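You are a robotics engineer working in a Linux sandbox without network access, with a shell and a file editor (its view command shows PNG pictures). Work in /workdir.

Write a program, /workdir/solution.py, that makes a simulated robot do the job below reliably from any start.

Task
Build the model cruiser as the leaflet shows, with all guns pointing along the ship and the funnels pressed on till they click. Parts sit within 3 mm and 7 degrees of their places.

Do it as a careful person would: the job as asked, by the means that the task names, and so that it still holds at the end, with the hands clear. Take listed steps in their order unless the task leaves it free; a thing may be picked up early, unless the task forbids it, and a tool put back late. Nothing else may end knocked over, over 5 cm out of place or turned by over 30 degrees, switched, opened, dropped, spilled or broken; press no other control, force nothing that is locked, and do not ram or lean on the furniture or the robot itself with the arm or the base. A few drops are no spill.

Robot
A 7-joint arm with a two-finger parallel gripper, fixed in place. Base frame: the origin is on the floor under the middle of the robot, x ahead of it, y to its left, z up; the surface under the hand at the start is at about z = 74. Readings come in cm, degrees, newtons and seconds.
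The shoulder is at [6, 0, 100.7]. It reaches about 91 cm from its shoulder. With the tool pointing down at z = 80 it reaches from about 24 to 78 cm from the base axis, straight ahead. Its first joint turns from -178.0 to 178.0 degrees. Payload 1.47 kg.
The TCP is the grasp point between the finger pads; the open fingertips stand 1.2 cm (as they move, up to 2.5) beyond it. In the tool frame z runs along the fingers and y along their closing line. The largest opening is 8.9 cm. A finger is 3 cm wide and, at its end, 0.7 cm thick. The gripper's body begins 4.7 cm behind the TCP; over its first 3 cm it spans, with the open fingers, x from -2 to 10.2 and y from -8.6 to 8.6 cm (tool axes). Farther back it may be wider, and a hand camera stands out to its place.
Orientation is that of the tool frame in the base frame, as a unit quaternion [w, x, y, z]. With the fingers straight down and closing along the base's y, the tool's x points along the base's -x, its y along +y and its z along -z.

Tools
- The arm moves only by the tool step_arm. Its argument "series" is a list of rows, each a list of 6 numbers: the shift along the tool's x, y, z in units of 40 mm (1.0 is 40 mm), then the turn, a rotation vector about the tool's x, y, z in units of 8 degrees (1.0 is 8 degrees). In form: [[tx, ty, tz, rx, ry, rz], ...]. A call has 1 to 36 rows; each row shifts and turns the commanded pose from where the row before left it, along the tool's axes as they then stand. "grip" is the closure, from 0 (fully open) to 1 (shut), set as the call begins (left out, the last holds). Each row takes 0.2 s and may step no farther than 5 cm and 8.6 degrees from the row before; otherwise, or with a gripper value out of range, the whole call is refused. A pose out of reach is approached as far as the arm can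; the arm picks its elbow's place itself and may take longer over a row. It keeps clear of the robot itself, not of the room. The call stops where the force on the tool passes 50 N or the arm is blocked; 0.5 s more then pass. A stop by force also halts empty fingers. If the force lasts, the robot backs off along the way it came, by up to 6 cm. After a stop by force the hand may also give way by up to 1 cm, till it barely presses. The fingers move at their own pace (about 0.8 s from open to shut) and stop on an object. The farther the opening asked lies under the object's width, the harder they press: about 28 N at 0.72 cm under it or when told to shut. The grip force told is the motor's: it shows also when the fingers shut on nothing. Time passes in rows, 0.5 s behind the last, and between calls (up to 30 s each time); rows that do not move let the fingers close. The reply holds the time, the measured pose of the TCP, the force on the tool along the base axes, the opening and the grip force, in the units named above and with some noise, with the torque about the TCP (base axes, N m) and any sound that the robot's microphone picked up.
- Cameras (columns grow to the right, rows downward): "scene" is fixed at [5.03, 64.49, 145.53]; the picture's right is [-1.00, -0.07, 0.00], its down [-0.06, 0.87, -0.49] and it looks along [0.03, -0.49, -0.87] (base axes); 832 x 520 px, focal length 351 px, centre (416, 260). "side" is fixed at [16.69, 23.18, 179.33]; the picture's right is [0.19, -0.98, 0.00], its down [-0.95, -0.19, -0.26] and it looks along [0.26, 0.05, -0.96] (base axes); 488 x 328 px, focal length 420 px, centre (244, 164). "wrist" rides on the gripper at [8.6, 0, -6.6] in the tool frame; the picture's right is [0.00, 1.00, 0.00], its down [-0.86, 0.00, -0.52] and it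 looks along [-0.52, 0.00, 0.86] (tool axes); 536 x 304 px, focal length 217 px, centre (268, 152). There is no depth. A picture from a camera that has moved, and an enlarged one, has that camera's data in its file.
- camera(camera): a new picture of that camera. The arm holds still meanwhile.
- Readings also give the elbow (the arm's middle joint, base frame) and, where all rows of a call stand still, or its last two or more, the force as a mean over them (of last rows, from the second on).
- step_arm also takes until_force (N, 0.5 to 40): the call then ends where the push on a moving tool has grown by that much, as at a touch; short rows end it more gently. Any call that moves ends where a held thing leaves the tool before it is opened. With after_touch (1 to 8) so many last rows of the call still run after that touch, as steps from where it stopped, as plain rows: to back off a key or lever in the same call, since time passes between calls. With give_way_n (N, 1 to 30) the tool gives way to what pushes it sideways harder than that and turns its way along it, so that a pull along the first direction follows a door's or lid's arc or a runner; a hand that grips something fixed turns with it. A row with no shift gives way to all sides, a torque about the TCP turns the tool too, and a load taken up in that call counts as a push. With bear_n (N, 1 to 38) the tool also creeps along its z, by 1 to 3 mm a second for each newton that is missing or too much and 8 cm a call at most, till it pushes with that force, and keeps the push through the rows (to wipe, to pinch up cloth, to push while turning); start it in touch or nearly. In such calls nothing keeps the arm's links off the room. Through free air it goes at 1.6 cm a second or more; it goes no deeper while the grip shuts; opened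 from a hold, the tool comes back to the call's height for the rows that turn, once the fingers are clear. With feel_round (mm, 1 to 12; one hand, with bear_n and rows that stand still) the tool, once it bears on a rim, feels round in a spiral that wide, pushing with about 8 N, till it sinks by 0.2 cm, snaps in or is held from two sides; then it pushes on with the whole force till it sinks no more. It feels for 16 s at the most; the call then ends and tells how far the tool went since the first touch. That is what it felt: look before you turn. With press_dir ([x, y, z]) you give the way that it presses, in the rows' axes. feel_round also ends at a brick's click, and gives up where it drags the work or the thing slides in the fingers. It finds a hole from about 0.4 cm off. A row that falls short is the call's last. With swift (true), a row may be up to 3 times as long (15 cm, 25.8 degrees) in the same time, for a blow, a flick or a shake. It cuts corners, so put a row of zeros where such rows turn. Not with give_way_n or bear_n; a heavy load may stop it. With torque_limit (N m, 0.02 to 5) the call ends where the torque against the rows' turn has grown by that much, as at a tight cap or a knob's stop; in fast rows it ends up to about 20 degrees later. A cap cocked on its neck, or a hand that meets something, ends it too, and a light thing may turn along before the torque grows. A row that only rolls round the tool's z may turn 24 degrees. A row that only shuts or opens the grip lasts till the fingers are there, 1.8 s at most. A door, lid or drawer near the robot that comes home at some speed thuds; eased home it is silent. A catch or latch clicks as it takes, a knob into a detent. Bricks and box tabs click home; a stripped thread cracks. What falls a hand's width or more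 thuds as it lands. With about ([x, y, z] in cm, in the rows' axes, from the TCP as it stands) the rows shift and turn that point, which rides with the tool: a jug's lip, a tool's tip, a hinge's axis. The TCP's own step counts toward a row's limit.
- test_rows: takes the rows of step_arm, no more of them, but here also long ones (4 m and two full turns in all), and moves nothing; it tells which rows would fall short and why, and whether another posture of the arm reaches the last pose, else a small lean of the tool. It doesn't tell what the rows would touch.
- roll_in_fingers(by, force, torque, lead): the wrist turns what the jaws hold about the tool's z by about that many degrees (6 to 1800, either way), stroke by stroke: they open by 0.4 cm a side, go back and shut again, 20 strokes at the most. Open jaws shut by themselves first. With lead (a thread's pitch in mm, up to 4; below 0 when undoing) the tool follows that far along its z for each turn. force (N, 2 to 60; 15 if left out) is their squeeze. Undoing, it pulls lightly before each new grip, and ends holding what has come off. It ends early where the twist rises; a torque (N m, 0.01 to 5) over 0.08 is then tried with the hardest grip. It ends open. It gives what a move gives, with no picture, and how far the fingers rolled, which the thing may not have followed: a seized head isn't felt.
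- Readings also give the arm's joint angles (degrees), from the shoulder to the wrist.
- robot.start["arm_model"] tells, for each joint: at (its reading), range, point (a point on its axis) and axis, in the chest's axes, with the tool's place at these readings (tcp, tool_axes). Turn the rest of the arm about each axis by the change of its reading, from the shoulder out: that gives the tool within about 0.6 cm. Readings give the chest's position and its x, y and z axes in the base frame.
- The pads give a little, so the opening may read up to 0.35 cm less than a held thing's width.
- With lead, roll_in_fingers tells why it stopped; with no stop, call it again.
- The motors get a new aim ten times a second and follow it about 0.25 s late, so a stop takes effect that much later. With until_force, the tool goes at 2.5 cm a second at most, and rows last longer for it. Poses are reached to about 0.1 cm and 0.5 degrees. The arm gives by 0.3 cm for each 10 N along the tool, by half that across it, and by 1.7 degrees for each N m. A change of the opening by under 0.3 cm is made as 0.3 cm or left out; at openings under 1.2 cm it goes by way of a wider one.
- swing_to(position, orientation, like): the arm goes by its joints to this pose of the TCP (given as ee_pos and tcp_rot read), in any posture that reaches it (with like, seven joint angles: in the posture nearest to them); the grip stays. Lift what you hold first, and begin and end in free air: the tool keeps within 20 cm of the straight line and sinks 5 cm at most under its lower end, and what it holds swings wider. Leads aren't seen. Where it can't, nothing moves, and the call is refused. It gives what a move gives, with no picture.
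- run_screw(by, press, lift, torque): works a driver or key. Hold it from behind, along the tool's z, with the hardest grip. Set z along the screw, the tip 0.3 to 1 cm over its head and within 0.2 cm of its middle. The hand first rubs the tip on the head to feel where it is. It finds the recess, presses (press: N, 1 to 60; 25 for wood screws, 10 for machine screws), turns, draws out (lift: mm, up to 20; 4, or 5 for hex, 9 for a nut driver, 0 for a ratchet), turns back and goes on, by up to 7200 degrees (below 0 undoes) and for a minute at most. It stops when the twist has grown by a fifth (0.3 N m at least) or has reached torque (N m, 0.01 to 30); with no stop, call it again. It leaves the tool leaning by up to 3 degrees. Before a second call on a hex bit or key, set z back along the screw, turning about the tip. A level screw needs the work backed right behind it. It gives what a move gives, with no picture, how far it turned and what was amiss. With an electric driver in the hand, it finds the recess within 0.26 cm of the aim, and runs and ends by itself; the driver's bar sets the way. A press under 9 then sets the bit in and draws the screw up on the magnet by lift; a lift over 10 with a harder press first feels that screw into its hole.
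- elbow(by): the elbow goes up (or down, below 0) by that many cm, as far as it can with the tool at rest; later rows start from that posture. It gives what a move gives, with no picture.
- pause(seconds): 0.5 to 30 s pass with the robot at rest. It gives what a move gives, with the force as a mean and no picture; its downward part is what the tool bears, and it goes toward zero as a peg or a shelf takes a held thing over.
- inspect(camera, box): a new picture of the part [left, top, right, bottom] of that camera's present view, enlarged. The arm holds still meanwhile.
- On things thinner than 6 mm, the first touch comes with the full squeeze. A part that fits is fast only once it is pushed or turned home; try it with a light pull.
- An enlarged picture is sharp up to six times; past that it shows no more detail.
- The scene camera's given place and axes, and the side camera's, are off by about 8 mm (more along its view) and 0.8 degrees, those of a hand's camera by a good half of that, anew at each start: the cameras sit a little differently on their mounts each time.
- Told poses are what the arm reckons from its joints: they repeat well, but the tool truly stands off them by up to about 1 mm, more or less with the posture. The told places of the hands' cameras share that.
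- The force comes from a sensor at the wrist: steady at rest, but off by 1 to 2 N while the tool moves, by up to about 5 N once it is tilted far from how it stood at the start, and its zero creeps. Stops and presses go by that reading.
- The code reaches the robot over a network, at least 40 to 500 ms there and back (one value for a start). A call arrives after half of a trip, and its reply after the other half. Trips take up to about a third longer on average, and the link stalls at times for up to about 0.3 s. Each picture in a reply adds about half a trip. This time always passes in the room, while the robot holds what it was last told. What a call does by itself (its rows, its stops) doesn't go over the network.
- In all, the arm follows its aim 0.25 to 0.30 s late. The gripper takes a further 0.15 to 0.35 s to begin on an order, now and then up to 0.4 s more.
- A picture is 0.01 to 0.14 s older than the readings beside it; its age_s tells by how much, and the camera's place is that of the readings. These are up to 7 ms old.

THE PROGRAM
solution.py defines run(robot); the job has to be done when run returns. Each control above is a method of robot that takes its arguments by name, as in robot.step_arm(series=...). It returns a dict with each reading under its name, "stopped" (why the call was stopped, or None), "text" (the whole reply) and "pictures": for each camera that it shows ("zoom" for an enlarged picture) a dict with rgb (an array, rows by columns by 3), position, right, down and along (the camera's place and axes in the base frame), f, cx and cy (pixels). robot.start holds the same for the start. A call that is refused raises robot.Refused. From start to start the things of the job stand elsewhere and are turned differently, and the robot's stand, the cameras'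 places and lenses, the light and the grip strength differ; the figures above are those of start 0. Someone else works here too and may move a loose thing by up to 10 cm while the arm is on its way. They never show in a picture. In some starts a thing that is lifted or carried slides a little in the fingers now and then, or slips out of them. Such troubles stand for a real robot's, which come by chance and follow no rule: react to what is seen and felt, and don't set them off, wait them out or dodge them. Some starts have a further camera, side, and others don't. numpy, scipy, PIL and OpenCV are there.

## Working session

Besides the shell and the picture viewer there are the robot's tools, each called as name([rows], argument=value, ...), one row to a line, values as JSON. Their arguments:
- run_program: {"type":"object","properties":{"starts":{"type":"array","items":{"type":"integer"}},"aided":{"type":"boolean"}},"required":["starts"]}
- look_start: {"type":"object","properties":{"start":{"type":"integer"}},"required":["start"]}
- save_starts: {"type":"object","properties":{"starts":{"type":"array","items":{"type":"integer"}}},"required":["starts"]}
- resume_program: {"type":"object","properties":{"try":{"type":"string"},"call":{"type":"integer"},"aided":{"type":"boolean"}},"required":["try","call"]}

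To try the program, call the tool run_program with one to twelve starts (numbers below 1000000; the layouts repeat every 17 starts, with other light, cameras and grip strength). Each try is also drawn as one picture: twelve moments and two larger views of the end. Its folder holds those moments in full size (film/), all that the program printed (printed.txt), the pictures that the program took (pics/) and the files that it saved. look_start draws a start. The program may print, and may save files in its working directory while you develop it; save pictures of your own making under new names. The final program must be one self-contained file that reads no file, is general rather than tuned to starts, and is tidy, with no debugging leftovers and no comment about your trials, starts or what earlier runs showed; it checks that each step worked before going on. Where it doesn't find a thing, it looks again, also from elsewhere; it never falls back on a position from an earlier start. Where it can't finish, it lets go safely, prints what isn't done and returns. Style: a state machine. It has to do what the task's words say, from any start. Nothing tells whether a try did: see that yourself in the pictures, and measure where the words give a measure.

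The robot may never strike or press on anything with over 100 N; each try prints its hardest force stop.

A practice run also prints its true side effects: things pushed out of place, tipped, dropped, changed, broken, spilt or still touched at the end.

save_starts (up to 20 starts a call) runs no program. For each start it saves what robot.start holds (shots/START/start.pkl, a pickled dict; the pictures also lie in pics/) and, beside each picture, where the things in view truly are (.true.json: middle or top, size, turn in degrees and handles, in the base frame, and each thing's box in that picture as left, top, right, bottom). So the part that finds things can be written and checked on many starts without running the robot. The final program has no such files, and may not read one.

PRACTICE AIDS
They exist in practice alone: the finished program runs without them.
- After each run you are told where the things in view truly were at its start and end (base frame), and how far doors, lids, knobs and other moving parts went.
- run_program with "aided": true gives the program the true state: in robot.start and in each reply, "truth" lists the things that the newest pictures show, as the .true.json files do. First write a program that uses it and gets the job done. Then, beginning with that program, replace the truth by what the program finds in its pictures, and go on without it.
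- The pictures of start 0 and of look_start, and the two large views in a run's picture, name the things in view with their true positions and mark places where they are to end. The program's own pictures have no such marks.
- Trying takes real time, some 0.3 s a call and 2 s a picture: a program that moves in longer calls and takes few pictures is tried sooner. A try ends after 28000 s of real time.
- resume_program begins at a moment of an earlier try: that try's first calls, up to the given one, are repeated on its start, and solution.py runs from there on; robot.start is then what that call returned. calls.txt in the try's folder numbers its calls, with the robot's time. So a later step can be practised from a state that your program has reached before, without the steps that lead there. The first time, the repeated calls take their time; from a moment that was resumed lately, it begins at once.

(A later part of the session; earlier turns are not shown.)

```bash
cd /workdir; cat dev/plan.py
```

```text
# ---------------------------------------------------------------- choosing a grasp

# How a thing gets to a goal: the grip's width, the opening to come with, and the thing's pose in the hand.
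Plan = collections.namedtuple('Plan', 'cost thing width opening pick in_hand goal rough')

BACK = 5.0  # the hand comes and goes this far along its fingers
HOVER = 1.6  # above what a part goes onto
LET_GO = 0.8  # how much wider than the part the fingers open
SPARES = (1.7, 0.9)  # how much wider they come to it
STEEPEST = 63.0
PAD_SPOTS = np.stack(np.meshgrid(np.arange(-2.4, 2.5, 0.2), np.arange(-0.5, 3.0, 0.05)), -1).reshape(-1, 2)


def lift_of(kind):
    return max(3.5, kind.lead + 0.8)


def backed(tool, by=BACK):
    return tool @ pose((0, 0, -by))


def comings_and_goings(tools, rise):
    """Tool poses as they are, then raised, then backed off."""
    return np.array([tools, pose(rise * UP) @ tools, backed(tools)])


def eased(bench, tools, pivots, rise, most):
    """For each tool pose, its cost and a small sideways roll about its pivot that helps the arm to reach it."""
    def costs_of(poses):
        arm = Posture(comings_and_goings(poses, rise))
        lean = arm.lean[:len(poses)]
        costs = arm.strain.reshape(3, -1).max(0) + (lean / 32) ** 2 + lean / 60
        return np.where(lean < STEEPEST, costs, np.inf), arm.stretch.reshape(3, -1).max(0)

    rolls = np.tile(np.eye(4), (len(tools), 1, 1))
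    costs, stretch = costs_of(tools)
    far = np.flatnonzero((stretch > FULL_STRETCH - 0.5) & (stretch < FULL_STRETCH + 0.5 * most))
    for share in (-1, -0.5, 0.5, 1) if len(far) else ():
        roll = np.tile(np.eye(4), (len(far), 1, 1))
        roll[:, :3, :3] = Rotation.from_rotvec(unit(np.cross(UP, tools[far, :3, 1])) * share * most * DEG).as_matrix()
        roll[:, :3, 3] = pivots[far] - np.einsum('nij,nj->ni', roll[:, :3, :3], pivots[far])
        trial = costs_of(roll @ tools[far])[0] + 1 + 3 * abs(share)
        better = trial < costs[far]
        costs[far[better]], rolls[far[better]] = trial[better], roll[better]
    able = np.isfinite(costs)
    if able.any():
        costs[able] += np.where(bench.arm_clear((rolls @ tools)[able]), 0, np.inf)
    return costs, rolls


def pad_placings(grip, grasp, ends):
    """(cost, grasp) for a few ways to lay the pads on a part; ends are its poses, each with the level under it."""
    tip, length, rotation = fingertip(grip.width), grip.span[1] - grip.span[0], grasp[:3, :3]
    middles, upright = np.c_[PAD_SPOTS[:, 0], 0 * PAD_SPOTS[:, 0], tip - PAD_SPOTS[:, 1]], grip.frame[:3, 2] @ rotation
    line = middles[:, None] + np.linspace(-0.48, 0.48, 25)[:, None] * length * upright
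    across, along = grip.skew * np.abs(upright[::-2])
    touching = ((np.abs(line[..., 0]) < PAD_HALF - 0.12 - across)
                & (line[..., 2] < tip - 0.06 - along) & (line[..., 2] > tip - 3.4))
    contact = touching.mean(1) * length
    off_middle = np.abs((line[..., 0] * touching).sum(1)) / touching.sum(1).clip(1)
    costs = np.where(contact < 0.35, np.inf, 5 * (1 - contact / min(0.85 * length, 2.0)).clip(0) ** 2)
    costs += 0.4 * off_middle ** 2 + 0.15 * PAD_SPOTS[:, 1]
    corners = np.array([(x, y * (grip.width / 2 + 1.3), tip) for x in (-PAD_HALF, PAD_HALF) for y in (-1, 1)])
    for place, level in ends:
        upward = place[2, :3] @ rotation
        floor = (place @ grasp)[2, 3] - level + (corners @ upward).min() - middles @ upward
        costs += np.where(floor < 0.1, np.inf, 25 * (0.34 - floor).clip(0) ** 2)
    bands = np.digitize(PAD_SPOTS[:, 0], (-1.1, -0.7, -0.3, 0.3, 0.7, 1.1))
    best = sorted((np.argmin(np.where(bands == band, costs, np.inf)) for band in range(7)), key=costs.__getitem__)
    return [(costs[k], grasp @ pose(-middles[k])) for k in best if np.isfinite(costs[k])]


def tightness(bench, part, tool, width, opening, rise):
    """The cost of the room round a hand that comes to a part or leaves it, and that holds it up by rise."""
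    whole, load = bench.plus(part), (part.shape, inv(tool) @ part.place)
    if (not np.isfinite(Posture(comings_and_goings(tool, rise)).strain).all()
            or any(whole.clearance(backed(tool, by), opening, None, 0.08) < 0.08 for by in (0, 1.5, 3, BACK))
            or any(bench.clearance(shifted(tool, up * UP), width, None, 0.08) < 0.08 for up in (0, rise / 2))
            or bench.clearance(shifted(tool, rise * UP), width, load, 0.2) < 0.2):
        return np.inf
    return 3 * (1 - bench.clearance(shifted(tool, 0.5 * UP), opening, None, 0.75) / 0.75) ** 2


def rough_grips(thing):
    """Grips from all sides on a thing as it lies; it may turn as the fingers close."""
    grips = []
    for way in range(0, 180, 8):
        x, y, z = apply(flat(0, 0, 0, -way) @ as_it_lies(thing), thing.shape.cloud).T
        ends = x < x.min() + 0.1, x > x.max() - 0.1
        sides, width = [y[end].mean() for end in ends], np.ptp(x)
        middle = turn(UP, way)[:2, :2] @ (x.min() + width / 2, np.mean(sides))
        if width < WIDEST - 0.9:
            grips.append(Grip(way, middle, width, (0, min(z[end].max() for end in ends)), 6 * np.ptp(sides) / width,
                              min(np.ptp(sides) / 2, 0.7), inv(as_it_lies(thing))))
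    return grips


def plan_move(bench, thing, goals, most=np.inf, rough=False):
    """The cheapest plan, if one costs less than most, that takes a thing to one of the goals (cost, pose)."""
    kind, bench, grasps = thing.kind, bench.without(thing), []
    for grip, flip in itertools.product(rough_grips(thing) if rough else kind.grips, (-90, 90)):
        level = grip.frame @ flat(*grip.middle, np.mean(grip.span), grip.heading + flip) @ np.diag([-1.0, 1, -1, 1])
        if abs((thing.place @ level)[2, 1]) < 0.45:
            pitched = [level @ nudge((0, 0, 0, 0, pitch, 0)) for pitch in np.arange(-180, 180, 2.5 if rough else 7.5)]
            grasps += [(grip, grasp) for grasp in pitched if (thing.place @ grasp)[2, 2] < -math.cos(STEEPEST * DEG)]
    if not grasps or not goals:
        return None
    tools = np.array([backed(grasp, 2.0) for _, grasp in grasps])
    anchors = apply(thing.place, [grasp[:3, 3] for _, grasp in grasps])
    pick_costs, pick_rolls = eased(bench, thing.place @ tools, anchors, lift_of(kind), 10.0)
    pick_costs += [grip.cost + 1.5 * sum(np.abs(grasp[:3, :3] - other).max() < 0.3 for other in thing.shunned)
                   for grip, grasp in grasps]
    pairs = np.array(list(itertools.product(np.flatnonzero(np.isfinite(pick_costs)), range(len(goals))))).reshape(-1, 2)
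    if not len(pairs):
        return None
    places = np.array([place for _, place in goals])[pairs[:, 1]]
    costs, rolls = eased(bench, places @ tools[pairs[:, 0]], places[:, :3, 3], kind.lead + HOVER, 5.0)
    costs += [pick_costs[g] + goals[k][0] for g, k in pairs]

    known, best = {}, None

    def room(place, tool, width, opening, rise):
        key = (np.round(tool, 2) + 0.0).tobytes(), opening
        if key not in known:
            known[key] = tightness(bench, Thing(kind, place), tool, width, opening, rise)
        return known[key]

    @functools.lru_cache(None)
    def gets_at(g):
        (grip, grasp), start = grasps[g], pick_rolls[g] @ thing.place
        return any(room(thing.place, start @ laid, grip.width, min(grip.width + SPARES[-1], WIDEST), lift_of(kind)) < np.inf
                   for _, laid in pad_placings(grip, grasp, [(start, lowest(kind.shape, thing.place))]))

    for n in np.argsort(costs):
        if costs[n] >= most or len(known) > 6000:
            break
        (grip, grasp), start, goal = grasps[pairs[n, 0]], pick_rolls[pairs[n, 0]] @ thing.place, rolls[n] @ places[n]
        ends = (start, lowest(kind.shape, thing.place)), (goal, lowest(kind.shape, places[n]))
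        for cost, laid in pad_placings(grip, grasp, ends) if gets_at(pairs[n, 0]) else ():
            cost += costs[n]
            if cost < most:
                cost += room(goal, goal @ laid, grip.width, grip.width + LET_GO, kind.lead + HOVER)
            for spare in SPARES if cost < most else ():
                opening = min(grip.width + spare, WIDEST)
                total = cost + 0.4 * (SPARES[0] - spare) + room(thing.place, start @ laid, grip.width, opening, lift_of(kind))
                if total < most and gap_between(hand(grip.width + 0.35), laid, kind.shape, np.eye(4), 0.05) >= 0.05:
                    most, best = total - 0.05, Plan(total, thing, grip.width, opening, start @ laid, inv(laid), goal, rough)
    return best


def plan_release(bench, kind, in_hand, width, goals):
    """The best of the goals (cost, pose) for a part that is in the hand already, or None."""
    places = np.array([place for _, place in goals]).reshape(-1, 4, 4)
    costs, rolls = eased(bench, places @ inv(in_hand), places[:, :3, 3], kind.lead + HOVER, 5.0)
    costs += [cost for cost, _ in goals]
    best, most = None, np.inf
    for n in np.argsort(costs)[:200]:
        if costs[n] < most:
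            there = Thing(kind, rolls[n] @ places[n])
            cost = costs[n] + tightness(bench, there, there.place @ inv(in_hand), width, width + LET_GO, kind.lead + HOVER)
            if cost < most:
                best, most = there.place, cost - 0.05
    return best


def in_all_turns(kind, goals):
    """Goals (cost, pose) for a kind of part, each in all the turns in which the part looks the same."""
    return [(cost, place @ flat(0, 0, 0, 360 * k / kind.folds)) for cost, place in goals for k in range(kind.folds)]


def free_frames(bench, thing, spots):
    """For a few handy places on the mat, the (cost, level frame) of each turn in which the thing has room there."""
    def distances(clouds):
        return spatial.cKDTree(np.concatenate(clouds)[:, :2]).query(points)[0]

    outline, yaws = apply(rests(thing.kind)[0], thing.shape.cloud)[:, :2], np.arange(0, 360, 30)
    outline = outline[np.unique((outline / 1.2).round(), axis=0, return_index=True)[1]]
    points = spots[:, None, None, :2] + np.array([outline @ turn(UP, yaw)[:2, :2].T for yaw in yaws])
    clouds = {t: apply(t.place, t.shape.cloud) for t in bench.without(thing).things if t.kind.name != 'obstacle'}
    gaps = distances(list(clouds.values())).min(2)
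    to_tall = distances([cloud for t, cloud in clouds.items() if t.kind in (HULL, HOLDER, MAST)]).min(2)
    costs = np.where((gaps > 1.5) & (distances([spots]).max(2) < 4), np.maximum(4.5 - gaps, 10 - to_tall).clip(0), np.inf)
    reach = np.linalg.norm((spots - SHOULDER)[:, :2], axis=1)
    merits = np.abs(reach - 50) / 8 + np.linalg.norm(spots - thing.middle, axis=1) / 50
    merits += (costs.min(1) + np.median(costs.clip(0, 12), axis=1)) / 2
    chosen = []
    for k in np.argsort(merits)[:np.isfinite(merits).sum()]:
        if len(chosen) < 5 and all(np.linalg.norm(spots[k] - spots[other]) > 5 for other in chosen):
            chosen.append(k)
    return [sorted(((cost / 2, flat(*spots[k], yaw)) for cost, yaw in zip(costs[k], yaws) if cost < np.inf),
                   key=lambda stop: stop[0]) for k in chosen]


def stops_for(thing, frames):
    """(cost, pose) of the ways to set a thing down in these frames that leave it no farther from upright."""
    return [(cost + 2 * (1 - rest[2, 2]), frame @ rest) for rest in rests(thing.kind)
            if rest[2, 2] > thing.place[2, 2] - 0.4 and np.abs(rest[2, :3]).max() > 0.99
            for cost, frame in frames[:1 if thing.kind.folds > 2 and abs(rest[2, 2]) > 0.99 else None]]


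def can_grip(bench, thing):
    return plan_move(bench, thing, [(0.0, thing.place)])


def plan_detour(bench, thing, spots, goals, most):
    """The first of the fewest moves on the mat after which one, for less than most, takes a thing to a goal."""
    best, kind, scene = None, thing.kind, bench.without(thing)
    for frames in free_frames(bench, thing, spots) if can_grip(bench, thing) else ():
        stops, ahead = stops_for(thing, frames), goals
        for limit in (most,) if as_supplied(thing) else (most, np.inf, np.inf):
            plans = [plan_move(scene, Thing(kind, place), ahead, limit) for _, place in stops]
            ahead = in_all_turns(kind, [(cost + plan.cost, place) for (cost, place), plan in zip(stops, plans) if plan])
            stops = [stop for stop, plan in zip(stops, plans) if not plan]
            best = plan_move(bench, thing, ahead, best.cost if best else np.inf) or best
            if best:
                break
        if best and (best.cost < 18 or not as_supplied(thing)):
            break
    return best


def plan_aside(bench, thing, spots):
    """A plan that takes a thing to a free place on the mat, with a rough grip if no proper one reaches it."""
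    places = free_frames(bench, thing, spots)
    plans = (plan_move(bench, thing, in_all_turns(thing.kind, stops_for(thing, frames))[::step], rough=rough)
             for rough, step, some in ((False, 1, places), (True, 1 + thing.kind.folds // 12, places[:2])) for frames in some)
    return next(filter(None, plans), None)
```

```bash
cd /workdir; cat dev/job.py | sed -n 1,400p
```

```text
# ---------------------------------------------------------------- the job

State = enum.Enum('State', 'FIND_HULL SURVEY CHOOSE SEARCH STUDY APPROACH GRASP CARRY RETHINK ALIGN FIND_AGAIN '
                           'LOWER PRESS RELEASE CHECK INSPECT FINISH DONE')

SURVEY_POINTS = ((-20, 0), (-20, -20), (2, -20), (24, -20), (24, 0), (2, 0))  # on the table, in the hull's axes
SQUEEZE = 0.8  # how much narrower than a part the fingers are told to close
TOUCH = 5.0  # newtons
PRESSES = (24.0, 31.0, 38.0)  # newtons on a funnel, till it clicks
GIVE = 0.065  # cm that the arm gives for each newton
MOST_TRIES = 16  # of each seat

GRIP_MIDDLE = np.array([0.0, 0.0, 1.7])
FIRMLY_HELD = (0.1, 0.06, 0.08, 0.6, 1.2, 1.5)  # in the tool's axes
SLID = (0.5, 0.06, 0.4, 0.6, 8.0, 2.0)
SEATED = play(0.1, 0.1, 1.5, 4.0)

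# Where a part is tried after it has landed on top of what it should go onto: along the line of sight, and across it.
RETRIES = [(0, 0), (0, 0), (0.14, 0), (-0.14, 0), (0, 0.14), (0, -0.14), (0.27, 0), (-0.27, 0)]


class Dropped(Exception):
    """The part has left the fingers."""


class Load:
    """A part in the fingers. If final, aim is its goal in the frame of its seat; else a pose on the mat."""

    def __init__(self, thing, width, in_hand, aim, final, rough):
        self.thing, self.kind, self.width, self.aim, self.final = thing, thing.kind, width, aim, final
        self.rough = rough  # whether it has to be looked for once it is set down
        self.least_width = 0.3 if rough else width - 0.4
        self.gripped = self.in_hand = in_hand  # as it is known to have been gripped, and as it was last seen
        self.target = None  # where its foot is to end, as last seen
        self.counts = collections.Counter()


def misplacement(kind, place, wanted):
    """How far a part is from a pose, in cm and in degrees."""
    off, middle = inv(wanted) @ place, kind.shape.middle * UP
    twist = 0 if kind.folds > 2 else wrap(heading(off[:, 0]) * kind.folds) / kind.folds
    return np.linalg.norm(apply(off, middle) - middle), math.hypot(twist, angle(off[:3, 2], UP))


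def fit_in_hand(bench, kind, gripped, views):
    """Fits a held part to a near and a wide view. The fit has its pose in the hand, and tells if it has slid."""
    def fit_from(in_hand, spread=SLID, shown=views, reaches=FINE, fitter=Fit):
        fit = bench.fit(Thing(kind, tool @ in_hand), shown, spread, reaches, fitter, tool @ pose(GRIP_MIDDLE))
        fit.in_hand, fit.slid = inv(tool) @ fit.place, spread is SLID
        return fit

    def slides(along_x, along_z, swings):
        return [moved(gripped, GRIP_MIDDLE, (x, 0, z, 0, swing, 0)) for x in along_x for z in along_z for swing in swings]

    def merit(fit):
        """A long swing is unlikely, and so is a slide uphill."""
        before, after = (Thing(kind, tool @ in_hand) for in_hand in (gripped, fit.in_hand))
        swing = np.linalg.norm(six_of(inv(before.place) @ after.place)[3:])
        return (fit.match * min(fit.length / (0.6 * firm.length + 0.01), 1) - swing / 1000
                - 0.15 * (after.middle[2] > before.middle[2] + 0.5))

    tool = views[0].tool
    firm = fit_from(gripped, FIRMLY_HELD, fitter=surest_fit)
    strained = (np.abs(firm.values[:6]) > 2.5 * np.array(FIRMLY_HELD)).any()
    if firm.match > 0.8 and not strained:
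        return firm
    fits = [fit_from(start) for start in slides((-0.8, 0, 0.8), (0, 0.8), [0]) + slides([0], [0], (-15, 15))]
    if max(fit.match for fit in fits + [firm]) < 0.68:
        rough = [fit_from(start, SLID, views[1:], (0.6, 0.35, 0.2))
                 for start in slides(np.arange(-2, 3) * 0.8, np.arange(-1, 3) * 0.8, range(-90, 91, 15))]
        fits += [fit_from(fit.in_hand) for fit in sorted(rough, key=lambda f: -f.score * min(f.length, firm.length))[:5]]
    slid = max(fits, key=merit)
    return slid if merit(slid) > firm.match + (-0.02 if strained else 0.08) else firm


class Builder:
    """The state machine: each state is the method of its name, and returns the next state."""

    def __init__(self, robot):
        self.robot, self.arm, self.bench = robot, Arm(robot), Bench()
        self.wide_view = None  # of the hull and all round it
        self.spots = np.zeros((0, 3))  # places on the mat
        self.seat = self.plan = self.load = None
        self.final = False  # whether the plan ends at the seat, not on the mat
        self.lost_at, self.doubtful = None, []
        self.changed = self.knocked = False  # what may have happened to the ship since it was last looked over
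        self.tries = collections.Counter()
        self.clicked, self.given_up = set(), set()  # names of seats

    def run(self):
        state = State.FIND_HULL
        if RESUME: state = restore(self)  #DEV
        while state is not State.DONE:
            log('STATE', state.name, self.seat.name if self.seat else '', self.robot.calls)  #DEV
            if state is State.CHOOSE: checkpoint(self)  #DEV
            try:
                state = getattr(self, state.name.lower())()
            except Dropped:
                log('DROPPED', self.load.kind.name, state.name, self.held().middle, sound(self.arm.text))  #DEV
                self.knocked |= self.over_ship(self.held().middle, 5)
                state, self.load = self.lose(self.held().middle), None
            except self.robot.Refused:
                log('REFUSED')  #DEV
                self.tries['refused'] += 1
                state = State.FINISH if self.tries['refused'] < 3 else State.DONE
        undone = [seat.name for seat in SEATS if not self.is_done(seat)]
        print('Not done: ' + '; '.join(undone) if undone else 'The cruiser is built.')

    # What the states share

    def built(self):
        """The hull and the parts that are in their seats, by name."""
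        return {t.seat.name if t.seat else 'hull': t for t in self.bench.things if t.seat or t.kind is HULL}

    def is_done(self, seat):
        return seat.name in self.built() and (seat.kind is not FUNNEL or seat.name in self.clicked)

    def loose(self, *kinds):
        return [t for t in self.bench.things if t.kind in kinds and not t.seat]

    def over_ship(self, point, margin=0.0):
        return bool((np.abs(apply(inv(self.bench.hull.place), point)[:2]) < HULL.shape.high[:2] + margin).all())

    def missing(self):
        kinds = [seat.kind for seat in SEATS] + [HOLDER]
        for thing in self.bench.things:
            if thing.kind in kinds:
                kinds.remove(thing.kind)
        return kinds

    def lose(self, point, tumbled=True):
        """Begins a search for something that was last known near a point; one view may do if it is likely to stand."""
        self.lost_at, self.tries['search'] = point, int(tumbled)
        return State.SEARCH

    def look_for(self, thing, tumbled=False):
        """Begins a search for a thing that is not where it was thought to be."""
        self.rise()
        self.bench = self.bench.without(thing)
        return self.lose(thing.middle, tumbled or not as_supplied(thing))

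    def miss(self):
        """After a plan that did not get hold of its part: another grasp is favoured, and the surroundings looked at."""
        self.plan.thing.shunned.append(inv(self.plan.in_hand)[:3, :3])
        self.rise()
        return self.lose(self.plan.thing.middle, tumbled=not as_supplied(self.plan.thing))

    def seat_place(self, seat):
        under = [self.seat_place(other) for other in SEATS if other.name == seat.base]
        return (under[0] if under else self.bench.hull.place) @ seat.offset

    def held(self):
        return Thing(self.load.kind, self.arm.pose @ self.load.in_hand)

    def goal(self):
        return self.seat_place(self.seat) @ self.load.aim if self.load.final else self.load.aim

    def height(self):
        return self.held().place[2, 3] - self.load.target[2]

    def check_load(self):
        if self.load and self.arm.opening < self.load.least_width:
            raise Dropped

    def travel(self, goal):
        """Takes the hand and its load to a tool pose; False if it does not get there."""
        if self.arm.out_of_posture(45 if self.load else 30):
            self.rise()
        return self.take_route(goal)

    def take_route(self, goal):
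        arm, load = self.arm, self.load and (self.load.kind.shape, self.load.in_hand)
        route = None if goal is None else self.bench.route(arm.polar(), polar(goal), arm.opening, load)
        if route is None:
            log('NO ROUTE', goal is None)  #DEV
            return False
        if TROUBLE and self.load: route = trouble(self, route)  #DEV
        way = [arm.pose] + route
        arm.follow(route)
        self.check_load()
        if arm.is_at(goal):
            return True
        log('NOT THERE', six_of(inv(arm.pose) @ goal), Posture(goal).joints, arm.force)  #DEV
        if arm.stopped or np.linalg.norm(arm.force) > TOUCH:
            here = int(np.argmin([np.abs(tool - arm.pose).sum() for tool in way]))
            arm.straight(*way[max(here - 2, 0):max(here, 1)][::-1])
            self.knocked = True
            self.check_load()
        return False

    def rise(self):
        """Takes the hand up into free air, and sets the arm's posture right there."""
        high = self.arm.polar()
        high[1:5] = np.clip(high[1], 42, 62), max(high[2], TABLE + (38 if self.load else 32)), 0, 0
        high[5] = np.clip(high[5], -120, 120)
        self.take_route(from_polar(high))
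        if self.arm.pose[2, 3] > TABLE + 27:
            self.arm.straighten()

    def overlook(self, point, distance=41, twist=0, lean=20, width=51):
        """A view of a point from above, square to the hull but for twist; None if the hand cannot get there."""
        twist += wrap(heading(self.bench.hull.place[:, 1]) - heading(point - SHOULDER))
        if self.travel(self.bench.viewpoint(point, distance, twist, lean, self.arm.opening)):
            return self.arm.look(point, width) if width else self.arm.look()
        return None

    def overlook_all(self, twist=0):
        frame = on_table(self.bench.hull)
        views = [self.overlook(apply(frame, (x, y, 0)), twist=twist) for x, y in SURVEY_POINTS]
        return [view for view in views if view]

    def move_ship(self, place):
        change = place @ inv(self.bench.hull.place)
        for thing in self.built().values():
            thing.place = change @ thing.place

    def locate_base(self, seat, views, scene):
        """The pose of what a seat is on, as these near views show it; None if the ship is not as expected."""
        built, point = self.built(), self.seat_place(seat)[:3, 3]
        ship = scene.fit_together(built.values(), views, pose(point), play(0.15, 0.08, 0.15, 0.3), FINE)
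        log('SHIP', ship.match, ship.values)  #DEV
        if ship.match < 0.55:
            return None
        base = Thing(built[seat.base].kind, ship.change @ built[seat.base].place)
        scene = scene.without(built[seat.base])
        if base.kind is MAST:
            fit = scene.fit(base, views, play(0.04, 0.02, 1.5, 0.1), FINE, frame=pose(base.place[:3, 3]))
        else:
            fit = scene.fit(base, views, play(0.04, 0.03, 0.15, 0.1 if base.kind is HULL else 0.7), FINE[2:], frame=pose(point))
        log('BASE', fit.match, fit.values)  #DEV
        if np.linalg.norm(ship.values[:2]) > 0.15 or abs(ship.values[5]) > 0.3:
            self.move_ship(moved(built['hull'].place, point, ship.values[:6] * (1, 1, 0, 0, 0, 1)))
        return fit.place

    def look_at_load(self):
        """Near and wide views of the load and what lies under it, and the load's fit to them."""
        arm, load, held = self.arm, self.load, self.held()
        foot = held.place[:3, 3]
        under = foot - min(np.linalg.norm(self.goal()[:3, 3] + load.kind.lead * UP - foot), 2.5) * UP
        views = [arm.look(foot if load.kind is MAST else (held.middle + foot + under) / 3, 13), arm.look(held.middle, 34)]
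        self.check_load()
        dump('align', self, views)  #DEV
        fit = fit_in_hand(self.bench, load.kind, load.gripped, views)
        log('HELD', load.kind.name, fit.match, fit.values)  #DEV
        if fit.slid: log('SLID', load.kind.name, six_of(shifted(fit.in_hand, -GRIP_MIDDLE) @ inv(shifted(load.gripped, -GRIP_MIDDLE))))  #DEV
        if fit.match > 0.45:
            load.in_hand = fit.in_hand
            load.gripped = fit.in_hand if fit.slid else load.gripped
        return views, fit

    def judge(self, thing, views):
        """Fits a part that was put in its seat. The fit has its place on the ship, and tells if it sits right."""
        seat, kind = thing.seat, thing.kind
        base = self.locate_base(seat, views, self.bench)
        wanted, scene = self.seat_place(seat) if base is None else base @ seat.offset, self.bench.without(thing)
        expected = Thing(kind, wanted)
        fit = scene.fit(expected, views, SEATED, FINE)
        if fit.match < 0.7:
            fit = max(fit, scene.fit(expected, views, ANYHOW, (0.9,) + FINE), key=lambda f: f.match)
        distance, turned = misplacement(kind, fit.place, wanted)
        leaning = kind in (MAST, TUB) and angle((wanted if kind is TUB else fit.place)[:3, 2], UP) > 1.5
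        fit.right, fit.on_ship = fit.match > 0.55 and distance < 0.24 and turned < 4.5 and not leaning, base is not None
        log('CHECK', seat.name, fit.right, fit.match, fit.values, np.array([distance, turned])); keep('check', views[0], [Thing(kind, fit.place)], scene.things)  #DEV
        fit.place = self.seat_place(seat) @ inv(wanted) @ fit.place
        return fit

    def examine(self, thing, twists):
        """The best of up to two judgements of a part from near by, with the hand turned by these twists; or None."""
        arm, fits = self.arm, []
        for twist in twists:
            if len(fits) == 2 or any(fit.right and fit.on_ship for fit in fits):
                break
            if twist is None or self.travel(self.bench.viewpoint(
                    thing.middle, 20, wrap(arm.polar()[5] + twist), 0, arm.opening, thing)):
                views = [arm.look(thing.middle, 3.5 * (thing.shape.radius + 1.2)), arm.look(thing.middle, 34)]
                dump('check', self, views)  #DEV
                fits.append(self.judge(thing, views))
        return max(fits, key=lambda fit: fit.match + 0.1 * fit.right + 0.1 * fit.on_ship, default=None)

    def unseat(self, thing, fit):
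        """Counts a part as loose again, with all that stands on it; as missing if the fit has not found it."""
        log('WRONG', thing.seat.name)  #DEV
        riders = [t for t in self.built().values() if t.seat and t.seat.base == thing.seat.name]
        if any(t.seat and t.seat.name in self.clicked for t in [thing] + riders):
            print('The %s is out of place and cannot be taken off.' % thing.seat.name)
            self.given_up.add(thing.seat.name)
            return
        for rider in riders:
            self.unseat(rider, None)
        thing.seat = None
        if fit and fit.match > 0.6:
            thing.place = fit.place
        elif fit:
            self.look_for(thing)

    def forget_moved(self, views):
        """Takes the loose things off the bench that these views would have to show, but do not."""
        for thing in self.loose(*KINDS):
            showing = [view for view in views if view.shows(apply(thing.place, thing.shape.corners)).all()
                       and self.bench.in_view(thing, view.tool, view.opening) > 0.7]
            if showing and not is_there(self.bench.fit(thing, showing, ANYHOW, (0.4, 0.25, 0.15))):
                log('GONE', thing.kind.name, thing.middle)  #DEV
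                self.bench = self.bench.without(thing)

    def plan_for(self, seat):
        """The next plan toward filling a seat, and whether it ends there."""
        bench, goals, plan = self.bench, in_all_turns(seat.kind, [(0.0, self.seat_place(seat))]), None
        strays = sorted((t for t in self.loose(*KINDS) if is_perched(t)), key=lambda t: -t.middle[2])
        if strays and [t.kind for t in strays] != [seat.kind]:
            plan = next(filter(None, (plan_aside(bench, stray, self.spots) for stray in strays)), None)
            if plan:
                return plan, False
        if seat.name in self.built():
            return plan_move(bench, self.built()[seat.name], goals), True
        parts = [t for t in strays if t.kind is seat.kind] or self.loose(seat.kind)
        for part in parts:
            plan = plan_move(bench, part, goals, plan.cost if plan else np.inf) or plan
        for part in sorted(parts, key=as_supplied, reverse=True) if not plan or plan.cost > 11 else ():
            detour = plan_detour(bench, part, self.spots, goals, plan.cost - 3 if plan else 20)
            if detour:
                return detour, False
        return (plan, True) if plan else (next(filter(None, map(self.clear_way, parts)), None), False)

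    def clear_way(self, part):
        """A plan that takes a part that cannot go to its seat, or a loose part that is near it, to a free place."""
        gaps = {t: gap_between(part.shape, part.place, t.shape, t.place, 6.0)
                for t in self.loose(*KINDS) if t is not part and not t.shoved}
        near = sorted((t for t in gaps if gaps[t] < 6.0), key=lambda t: gaps[t] - t.middle[2])
        for thing in near + [part] if can_grip(self.bench.without(*near), part) else [part] + near:
            plan = plan_aside(self.bench, thing, self.spots)
            if plan:
                thing.shoved = True
                return plan
        return None

    def fetch_early(self):
        """A plan that takes a part to a free place before the growing ship gets in the way of the hand, or None."""
        fixed = self.bench.without(*self.loose(*KINDS))
        for part in self.loose(*KINDS):
            if part.kind.grips and not part.may_wait and not is_perched(part) and self.tries['fetch'] < 20:
                earlier = SEATS[:max(k for k, seat in enumerate(SEATS) if seat.kind is part.kind)]
                grown = fixed.plus(*(Thing(s.kind, self.seat_place(s)) for s in earlier if s.name not in self.built()))
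                now, later = can_grip(fixed, part), can_grip(grown, part)
                if not now or not later or later.cost > now.cost + 1.5:
                    plan = plan_aside(self.bench, part, self.spots)
                    log('FETCH', part.kind.name, now and now.cost, later and later.cost, bool(plan))  #DEV
                    if plan:
                        self.tries['fetch'] += 1
                        return plan
                part.may_wait = True
        return None

    # The states

    def find_hull(self):
        guesses = [find_hull(View(picture, opening=self.arm.opening if name == 'wrist' else None))
                   for name, picture in self.robot.start['pictures'].items()]
        points = [place[:3, 3] - DECK * UP for score, place in sorted(guesses, key=lambda g: -g[0]) if score > 0.3]
        points += [from_polar((bearing, 60, TABLE, 0, 0, 0))[:3, 3] for bearing in (0, 40, 80, -40, -80)]
        for point in points:
            for _ in range(2):
                if not self.travel(self.bench.viewpoint(point, 46, 0, 20)):
                    break
                self.arm.straighten()
                self.wide_view = self.arm.look()
                score, place = find_hull(self.wide_view)
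                if score < 0.48:
                    break
                if np.linalg.norm((place[:3, 3] - point)[:2]) < 8:
                    place = self.bench.fit(Thing(HULL, place), [self.wide_view], LEVEL, (1.2, 0.6, 0.4)).place
                    self.bench.things = [Thing(HULL, place)]
                    return State.SURVEY
                point = place[:3, 3] - DECK * UP
        return State.FINISH

    def survey(self):
        bench, hull = self.bench, self.bench.hull
        obstacles, self.spots = find_surroundings(self.wide_view, hull)
        bench.things += obstacles
        views = self.overlook_all()
        self.arm.straighten()
        near = [self.overlook(apply(hull.place, (x, 0, 0)), 24, twist, 0, 28)
                for x, twist in ((-13, -110), (13, -110), (13, 110), (-13, 110))]
        of_hull = [view for view in [self.wide_view] + views + near
                   if view and view.shows(apply(hull.place, hull.shape.points)).mean() > 0.25]
        calibration = calibrate(hull, of_hull)
        if calibration is None:
            self.tries['survey'] += 1
            return State.FIND_HULL if self.tries['survey'] < 3 else State.FINISH
        hull.place, self.arm.mount = calibration
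        for view in views + of_hull:
            view.remount(self.arm.mount)
        bench.white = np.median([colour for view in of_hull for paint, colour, area, upward in view.paints(hull)
                                 if paint == 'white' and upward > 0.9 and area > 200], axis=0)
        find_things(bench, views, self.missing())
        return State.SEARCH if self.missing() else State.CHOOSE

    def choose(self):
        self.seat = seat = next((s for s in SEATS if not self.is_done(s) and s.name not in self.given_up
                                 and s.base in self.built()), None)
```

```bash
cd /workdir; cat dev/job.py | sed -n 400,730p
```

```text
                                 and s.base in self.built()), None)
        if self.knocked or seat is None:
            return State.INSPECT if self.knocked or self.changed else State.FINISH
        self.plan, self.final = self.fetch_early(), False
        if not self.plan and self.tries[seat.name] < MOST_TRIES:
            self.tries[seat.name] += 1
            self.plan, self.final = self.plan_for(seat)
        if not self.plan and self.tries[seat.name] < MOST_TRIES and seat.name not in self.built():
            self.tries[seat.name] += MOST_TRIES // 3
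            parts = self.loose(seat.kind)
            log('NO PLAN', seat.name, len(parts))  #DEV
            return self.look_for(parts[-1], tumbled=True) if parts else self.lose(self.lost_at)
        if not self.plan:
            log('GIVEN UP', seat.name)  #DEV
            self.given_up.add(seat.name)
            return State.CHOOSE
        log('PLAN', show(self.plan), self.final)  #DEV
        return State.APPROACH

    def search(self):
        """Looks for what is missing or has moved: first round the place where it was lost, then everywhere."""
        turn_of_search = self.tries['search']
        self.tries['search'] += 1
        if self.lost_at is not None and turn_of_search < 2:
            sides = [(110, 30, 0), (-110, 30, 0), (0, 30, 10)] if turn_of_search else [(0, 34, 20)]
            point = np.r_[self.lost_at[:2], TABLE + DECK * self.over_ship(self.lost_at, 2)]
            views = list(filter(None, (self.overlook(point, distance, twist, lean, 44) for twist, distance, lean in sides)))
        else:
            views = self.overlook_all(twist=(60, -60, 0)[turn_of_search % 3])
        dump('search', self, views)  #DEV
        self.forget_moved(views)
        known, tumbled = len(self.bench.things), len(views) > 1
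        find_things(self.bench, views, self.missing(), tumbled)
        log('SEARCHED', [k.name for k in self.missing()])  #DEV
        self.doubtful = [t for t in self.bench.things[known:] if tumbled and t.kind is not HOLDER]
        return self.search_on()

    def search_on(self):
        if self.doubtful:
            return State.STUDY
        return State.SEARCH if self.missing() and self.tries['search'] < 5 else State.CHOOSE

    def study(self):
        """Looks closely, from up to three sides, at a part that a search has found: is it one, and which way up?"""
        thing, views = self.doubtful.pop(), []
        for twist in (0, 110, -110):
            size = thing.shape.radius
            if self.travel(self.bench.viewpoint(thing.middle, 19 + size, twist, 0, self.arm.opening, thing)):
                views.append(self.arm.look(thing.middle, 3 * size + 12))
        if views:
            self.bench = self.bench.without(thing)
            dump('study', self, views)  #DEV
            fit = which_way_up(self.bench, thing, views)
            log('STUDIED', thing.kind.name, fit.score, fit.match, fit.thing.middle, fit.place[2, :3])  #DEV
            self.bench.things += [fit.thing] if fit.score > CLEARLY and fit.match > 0.58 else []
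        return self.search_on()

    def approach(self):
        arm, plan, thing = self.arm, self.plan, self.plan.thing
        stand = backed(plan.pick)
        if self.bench.in_view(thing, stand, plan.opening) < (0.3 if thing.kind in (DECKHOUSE, MAST) else 0.6):
            stand = self.bench.viewpoint(thing.middle, 22, polar(stand)[5], 0, plan.opening, thing)
        if plan.opening < arm.opening or self.bench.clearance(arm.pose, plan.opening) >= ROOM:
            arm.set_fingers(plan.opening)
        if not self.travel(stand):
            return self.miss()
        arm.set_fingers(plan.opening)
        view = arm.look(thing.middle, 3.5 * (thing.shape.radius + 0.9))
        spread = IN_HOLDER if thing.kind is MAST and thing.place[2, 2] > 0.9 else ON_TABLE if as_supplied(thing) else ANYHOW
        fit, scene = self.bench.fit(thing, [view], spread, FINE), self.bench.without(thing)
        if is_there(fit) and fit.score < 0.7 and thing.kind.folds == 1:  # it may point another way than it seemed to
            turned = [Thing(thing.kind, fit.place @ flat(0, 0, 0, yaw)) for yaw in range(12, 360, 12)]
            fit = max([fit] + [scene.fit(t, [view], spread, FINE, Fit) for t in turned], key=lambda f: f.score)
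        log('SEEN', fit.score, fit.match, fit.values); keep('pick', view, [Thing(thing.kind, fit.place)], self.bench.without(thing).things)  #DEV
        if not is_there(fit):
            if thing.seat:
                self.knocked = True
                return State.CHOOSE
            arm.straight(backed(arm.pose, 3))
            return self.look_for(thing)
        change, shift = fit.place @ inv(thing.place), Thing(thing.kind, fit.place).middle - thing.middle
        thing.place = fit.place
        if np.linalg.norm(shift) > 0.6 or np.linalg.norm(six_of(change)[3:]) > 8:
            return State.CHOOSE
        self.plan = plan._replace(pick=change @ plan.pick)
        return State.GRASP

    def grasp(self):
        arm, plan = self.arm, self.plan
        if not arm.is_at(backed(plan.pick)) and not self.travel(backed(plan.pick)):
            return self.miss()
        arm.straight(backed(plan.pick, 2.6), step=1.0)
        arm.straight(plan.pick, step=0.25, until_force=TOUCH)
        off = (inv(arm.pose) @ plan.pick)[:3, 3]
        if np.linalg.norm(off) < 0.25:
            arm.set_fingers(0 if plan.rough else plan.width - SQUEEZE)
            off = (inv(arm.pose) @ plan.pick)[:3, 3]
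            log('GRIP', arm.opening, plan.width, arm.squeeze, off)  #DEV
            if arm.opening > 0.5 if plan.rough else abs(arm.opening - plan.width) < 0.45:
                aim = inv(self.seat_place(self.seat)) @ plan.goal if self.final else plan.goal
                self.load = Load(plan.thing, arm.opening, shifted(plan.in_hand, off * (1, 0, 1)), aim, self.final, plan.rough)
                self.bench, self.changed, arm.clicked = self.bench.without(plan.thing), True, False
                if plan.thing.seat:
                    return State.PRESS
                arm.shift(lift_of(plan.thing.kind) * UP, step=0.8)
                self.check_load()
                return State.CARRY
            arm.set_fingers(plan.opening)
        log('MISSED', off)  #DEV
        arm.straight(backed(arm.pose))
        return self.miss()

    def carry(self):
        """Brings the part over its goal, so high that it touches nothing however it may have slid on the way."""
        load, bench, shape = self.load, self.bench, self.load.kind.shape
        load.counts['looks'] = 0
        hover = stand_off = shifted(self.goal() @ inv(load.in_hand), (load.kind.lead + HOVER) * UP)
        for up in np.arange(0.8, 10, 0.8):
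            higher = from_polar(drawn_in(polar(shifted(hover, up * UP)))[0])
            if bench.gap(shape, stand_off @ load.in_hand, SWING) == SWING or \
                    bench.clearance(higher, load.width, (shape, load.in_hand), 0.2) < 0.2:
                break
            stand_off = higher
        if self.travel(stand_off):
            return State.ALIGN
        self.look_at_load()
        self.rise()
        return State.RETHINK

    def rethink(self):
        """Finds another way to the seat for the part as it now lies in the hand, or else a place on the mat."""
        load, bench = self.load, self.bench
        load.counts['rethinks'] += 1
        if load.final and load.counts['rethinks'] < 5:
            goals = in_all_turns(load.kind, [(10 * up, shifted(self.seat_place(self.seat), up * UP)) for up in (0, 0.1, 0.2)])
            goal = plan_release(bench, load.kind, load.in_hand, load.width, goals)
            if goal is not None:
                load.aim = inv(self.seat_place(self.seat)) @ goal
                return State.CARRY
        load.final = False
        load.counts['spots'] += 1
        places = free_frames(bench, self.held(), self.spots)[load.counts['spots'] // 2:]
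        for rough, frames in itertools.product((load.rough, True), places):
            goals = [(cost + 4 * (1 - rest[2, 2]) + 8 * up, shifted(frame @ rest, up * UP))
                     for rest in ([as_it_lies(self.held())] if rough else rests(load.kind))
                     for up in (0, 0.3, 0.8, 1.5) for cost, frame in frames]
            aim = plan_release(bench, load.kind, load.in_hand, load.width, in_all_turns(load.kind, goals))
            if aim is not None:
                load.aim, load.rough = aim, rough
                return State.CARRY
        return State.FINISH

    def align(self):
        """Looks at the part in the fingers and at its seat, and brings the one just over the other."""
        arm, load, before = self.arm, self.load, self.held()
        kind, lead = load.kind, load.kind.lead if load.final else 0.0
        if load.rough:
            load.target = load.aim[:3, 3]
            return State.LOWER
        load.counts['looks'] += 1
        views, fit = self.look_at_load()
        held, goal = self.held(), self.goal()
        if fit.match <= 0.45 and load.final:
            load.final = False
            return State.RETHINK
        if fit.slid:
            tool = goal @ inv(load.in_hand)
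            if angle(held.place[:3, 2], before.place[:3, 2]) > 8 or \
                    tightness(self.bench, Thing(kind, goal), tool, load.width, load.width + LET_GO, lead + HOVER) == np.inf:
                return State.RETHINK
        load.target = goal[:3, 3]
        if load.final:
            base = self.locate_base(self.seat, views, self.bench.plus(held))
            if base is None:
                return State.FIND_AGAIN
            goal = base @ self.seat.offset @ load.aim
            load.target = base[:3, 3] + self.seat.offset[:3, 3] if kind is TUB else goal[:3, 3]
            keep('align', views[0], [held, Thing(self.built()[self.seat.base].kind, base)], self.bench.without(self.built()[self.seat.base]).things)  #DEV

        entry = shifted(goal, lead * (goal[:3, 2] if kind is TUB else UP) + 0.5 * UP)
        error = np.linalg.norm((held.place[:3, 3] - entry[:3, 3])[:2])
        log('ERROR', error, six_of(inv(entry) @ held.place))  #DEV
        again = load.final and load.counts['looks'] < 6 and (load.counts['looks'] < 2 or error > 0.3)
        if again or not load.final or misplacement(HULL, held.place, entry)[1] > 0.7:
            tool = entry @ inv(load.in_hand)
            above = shifted(tool, np.clip(arm.pose[2, 3] - tool[2, 3], 0, HOVER - 0.5) * UP)
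            arm.straight(above, tool, step=0.5, until_force=1.5 * TOUCH)
            self.check_load()
        if again:
            return State.ALIGN
        sight = unit((held.place - views[0].camera)[:3, 3] * (1, 1, 0))
        self.centre(entry[:3, 3] + RETRIES[load.counts['landings'] % len(RETRIES)] @ np.array([sight, np.cross(UP, sight)]))
        return State.LOWER

    def centre(self, point):
        """Shifts the hand on the level till the foot of its load is over a point."""
        for _ in range(3):
            error = (point - self.held().place[:3, 3]) * (1, 1, 0)
            if np.abs(error).max() > 0.06:
                self.arm.shift(error)
        self.check_load()
        log('LEFT', (point - self.held().place[:3, 3])[:2])  #DEV

    def find_again(self):
        """Looks for the ship where it is not as expected."""
        self.tries['find again'] += 1
        twist = 40 * (self.tries['find again'] % 3 - 1)
        view = self.overlook(self.bench.hull.place[:3, 3] - DECK * UP, 46, twist, 20, None)
        score, place = find_hull(view) if view else (0, None)
        if score > 0.3:
            self.move_ship(place)
            fit = self.bench.fit_together(self.built().values(), [view], pose(place[:3, 3]), LEVEL, (1.2, 0.6, 0.4, 0.2))
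            self.move_ship(fit.change @ place)
        log('FOUND AGAIN', score, six_of(self.bench.hull.place))  #DEV
        self.knocked = True
        if not self.load:
            return State.CHOOSE
        self.load.counts['rethinks'] += 2
        return State.RETHINK

    def lower(self):
        """Sets the part down, and tells from the height of the touch whether it has gone onto its seat."""
        arm, load = self.arm, self.load
        kind, lead = load.kind, load.kind.lead
        if kind is TUB and load.final and arm.shift(-2 * UP, step=0.1, until_force=TOUCH):
            self.centre(load.target)
        arm.shift(-(self.height() + 0.3) * UP, step=0.1, until_force=TOUCH)
        self.check_load()
        height = self.height()
        log('DOWN', height, arm.force, bool(arm.stopped), sound(arm.text))  #DEV
        if not load.final:
            return State.RELEASE
        if height < (0.3 if kind is FUNNEL else min(0.4 * lead, 0.35)):
            return State.PRESS if kind is FUNNEL else State.RELEASE
        load.counts['landings'] += 1
        if lead < 1 and height < lead + 0.5:
            # The touch shows how far off the part was misjudged along the line of sight.
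            ray = self.held().middle - (arm.pose @ CAMERA)[:3, 3]
            excess = height - np.clip(height, lead - 0.15, lead)
            load.gripped = load.in_hand = shifted(load.in_hand, -excess / ray[2] * ray @ arm.pose[:3, :3])
        arm.shift(max(lead + 0.5 - self.height() + GIVE * arm.force[2], 0.3) * UP, step=0.5)
        self.check_load()
        if load.counts['landings'] < len(RETRIES):
            load.counts['looks'] = 1
            return State.ALIGN
        load.final = False
        return State.RETHINK

    def press(self):
        """Pushes a funnel home, harder each time, till it is heard to click."""
        arm = self.arm
        for push in PRESSES:
            if not arm.clicked:
                arm.shift(-1.3 * GIVE * push * UP, step=0.1, until_force=push - max(arm.force[2], 0))
                self.check_load()
                log('PRESS', self.held().place[2, 3] - self.seat_place(self.seat)[2, 3], arm.force, bool(arm.stopped), sound(arm.text))  #DEV
        if arm.clicked:
            self.clicked.add(self.seat.name)
        else:
            self.tries[self.seat.name] += 2
        return State.RELEASE

    def release(self):
        arm, load, thing = self.arm, self.load, self.load.thing
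        if arm.force[2] > 3:
            arm.shift(GIVE * (arm.force[2] - 1.5) * UP, step=0.3)
        thing.place, self.load = self.held().place, None
        self.bench.things.append(thing)
        if thing.kind in (MAST, TUB):  # a mast has to come to rest upright before the fingers leave it
            arm.set_fingers(load.width + 0.3)
            arm.wait(1.0)
        arm.set_fingers(load.width + LET_GO)
        arm.straight(backed(arm.pose, 1.5), backed(arm.pose), step=1.0)
        if load.final:
            thing.seat, thing.place = self.seat, self.seat_place(self.seat)
            return State.CHECK
        thing.place = shifted(load.aim, (TABLE - lowest(thing.shape, load.aim)) * UP)
        return self.look_for(thing) if load.rough else State.CHOOSE

    def check(self):
        """Makes sure that the part sits right, in doubt also from another side."""
        thing = self.built()[self.seat.name]
        fit = self.examine(thing, (None, 90, -90))
        if not fit.on_ship:
            return State.FIND_AGAIN
        if not fit.right:
            self.unseat(thing, fit)
        return self.lose(self.lost_at) if not fit.right and self.missing() else State.CHOOSE

    def inspect(self):
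        """Looks the whole ship over, and closely at each part that seems not to sit right."""
        self.changed = self.knocked = False
        self.tries['inspections'] += 1
        if self.tries['inspections'] > 12:
            return State.CHOOSE
        right, missing = set(), len(self.missing())
        for x, twist in ((-14, -110), (0, -110), (14, -110), (14, 110), (0, 110), (-14, 110)):
            point = apply(self.bench.hull.place, (x, 0, 3))
            due = [t for t in self.built().values() if t.seat and t not in right and
                   abs(apply(inv(self.bench.hull.place), t.middle)[0] - x) <= 7]
            view = self.overlook(point, 25, twist, 0, 34) if due else None
            if view: dump('inspect', self, [view])  #DEV
            right.update(t for t in due if view and self.bench.in_view(t, view.tool, view.opening) > 0.4
                         and self.judge(t, [view]).right)
        for seat in SEATS:
            thing = self.built().get(seat.name)
            fit = self.examine(thing, (0, 90, -90)) if thing and thing not in right and seat.name not in self.given_up else None
            if fit and not fit.right:
                self.unseat(thing, fit)
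        return self.lose(self.lost_at) if len(self.missing()) > missing else State.CHOOSE

    def finish(self):
        if self.load:
            self.arm.shift((TABLE - lowest(self.load.kind.shape, self.held().place)) * UP, step=0.4, until_force=TOUCH)
            self.load.final, self.load.aim = False, self.held().place
            self.release()
        self.rise()
        return State.DONE


def run(robot):
    robot = Counting(robot)  #DEV
    Builder(robot).run()
```

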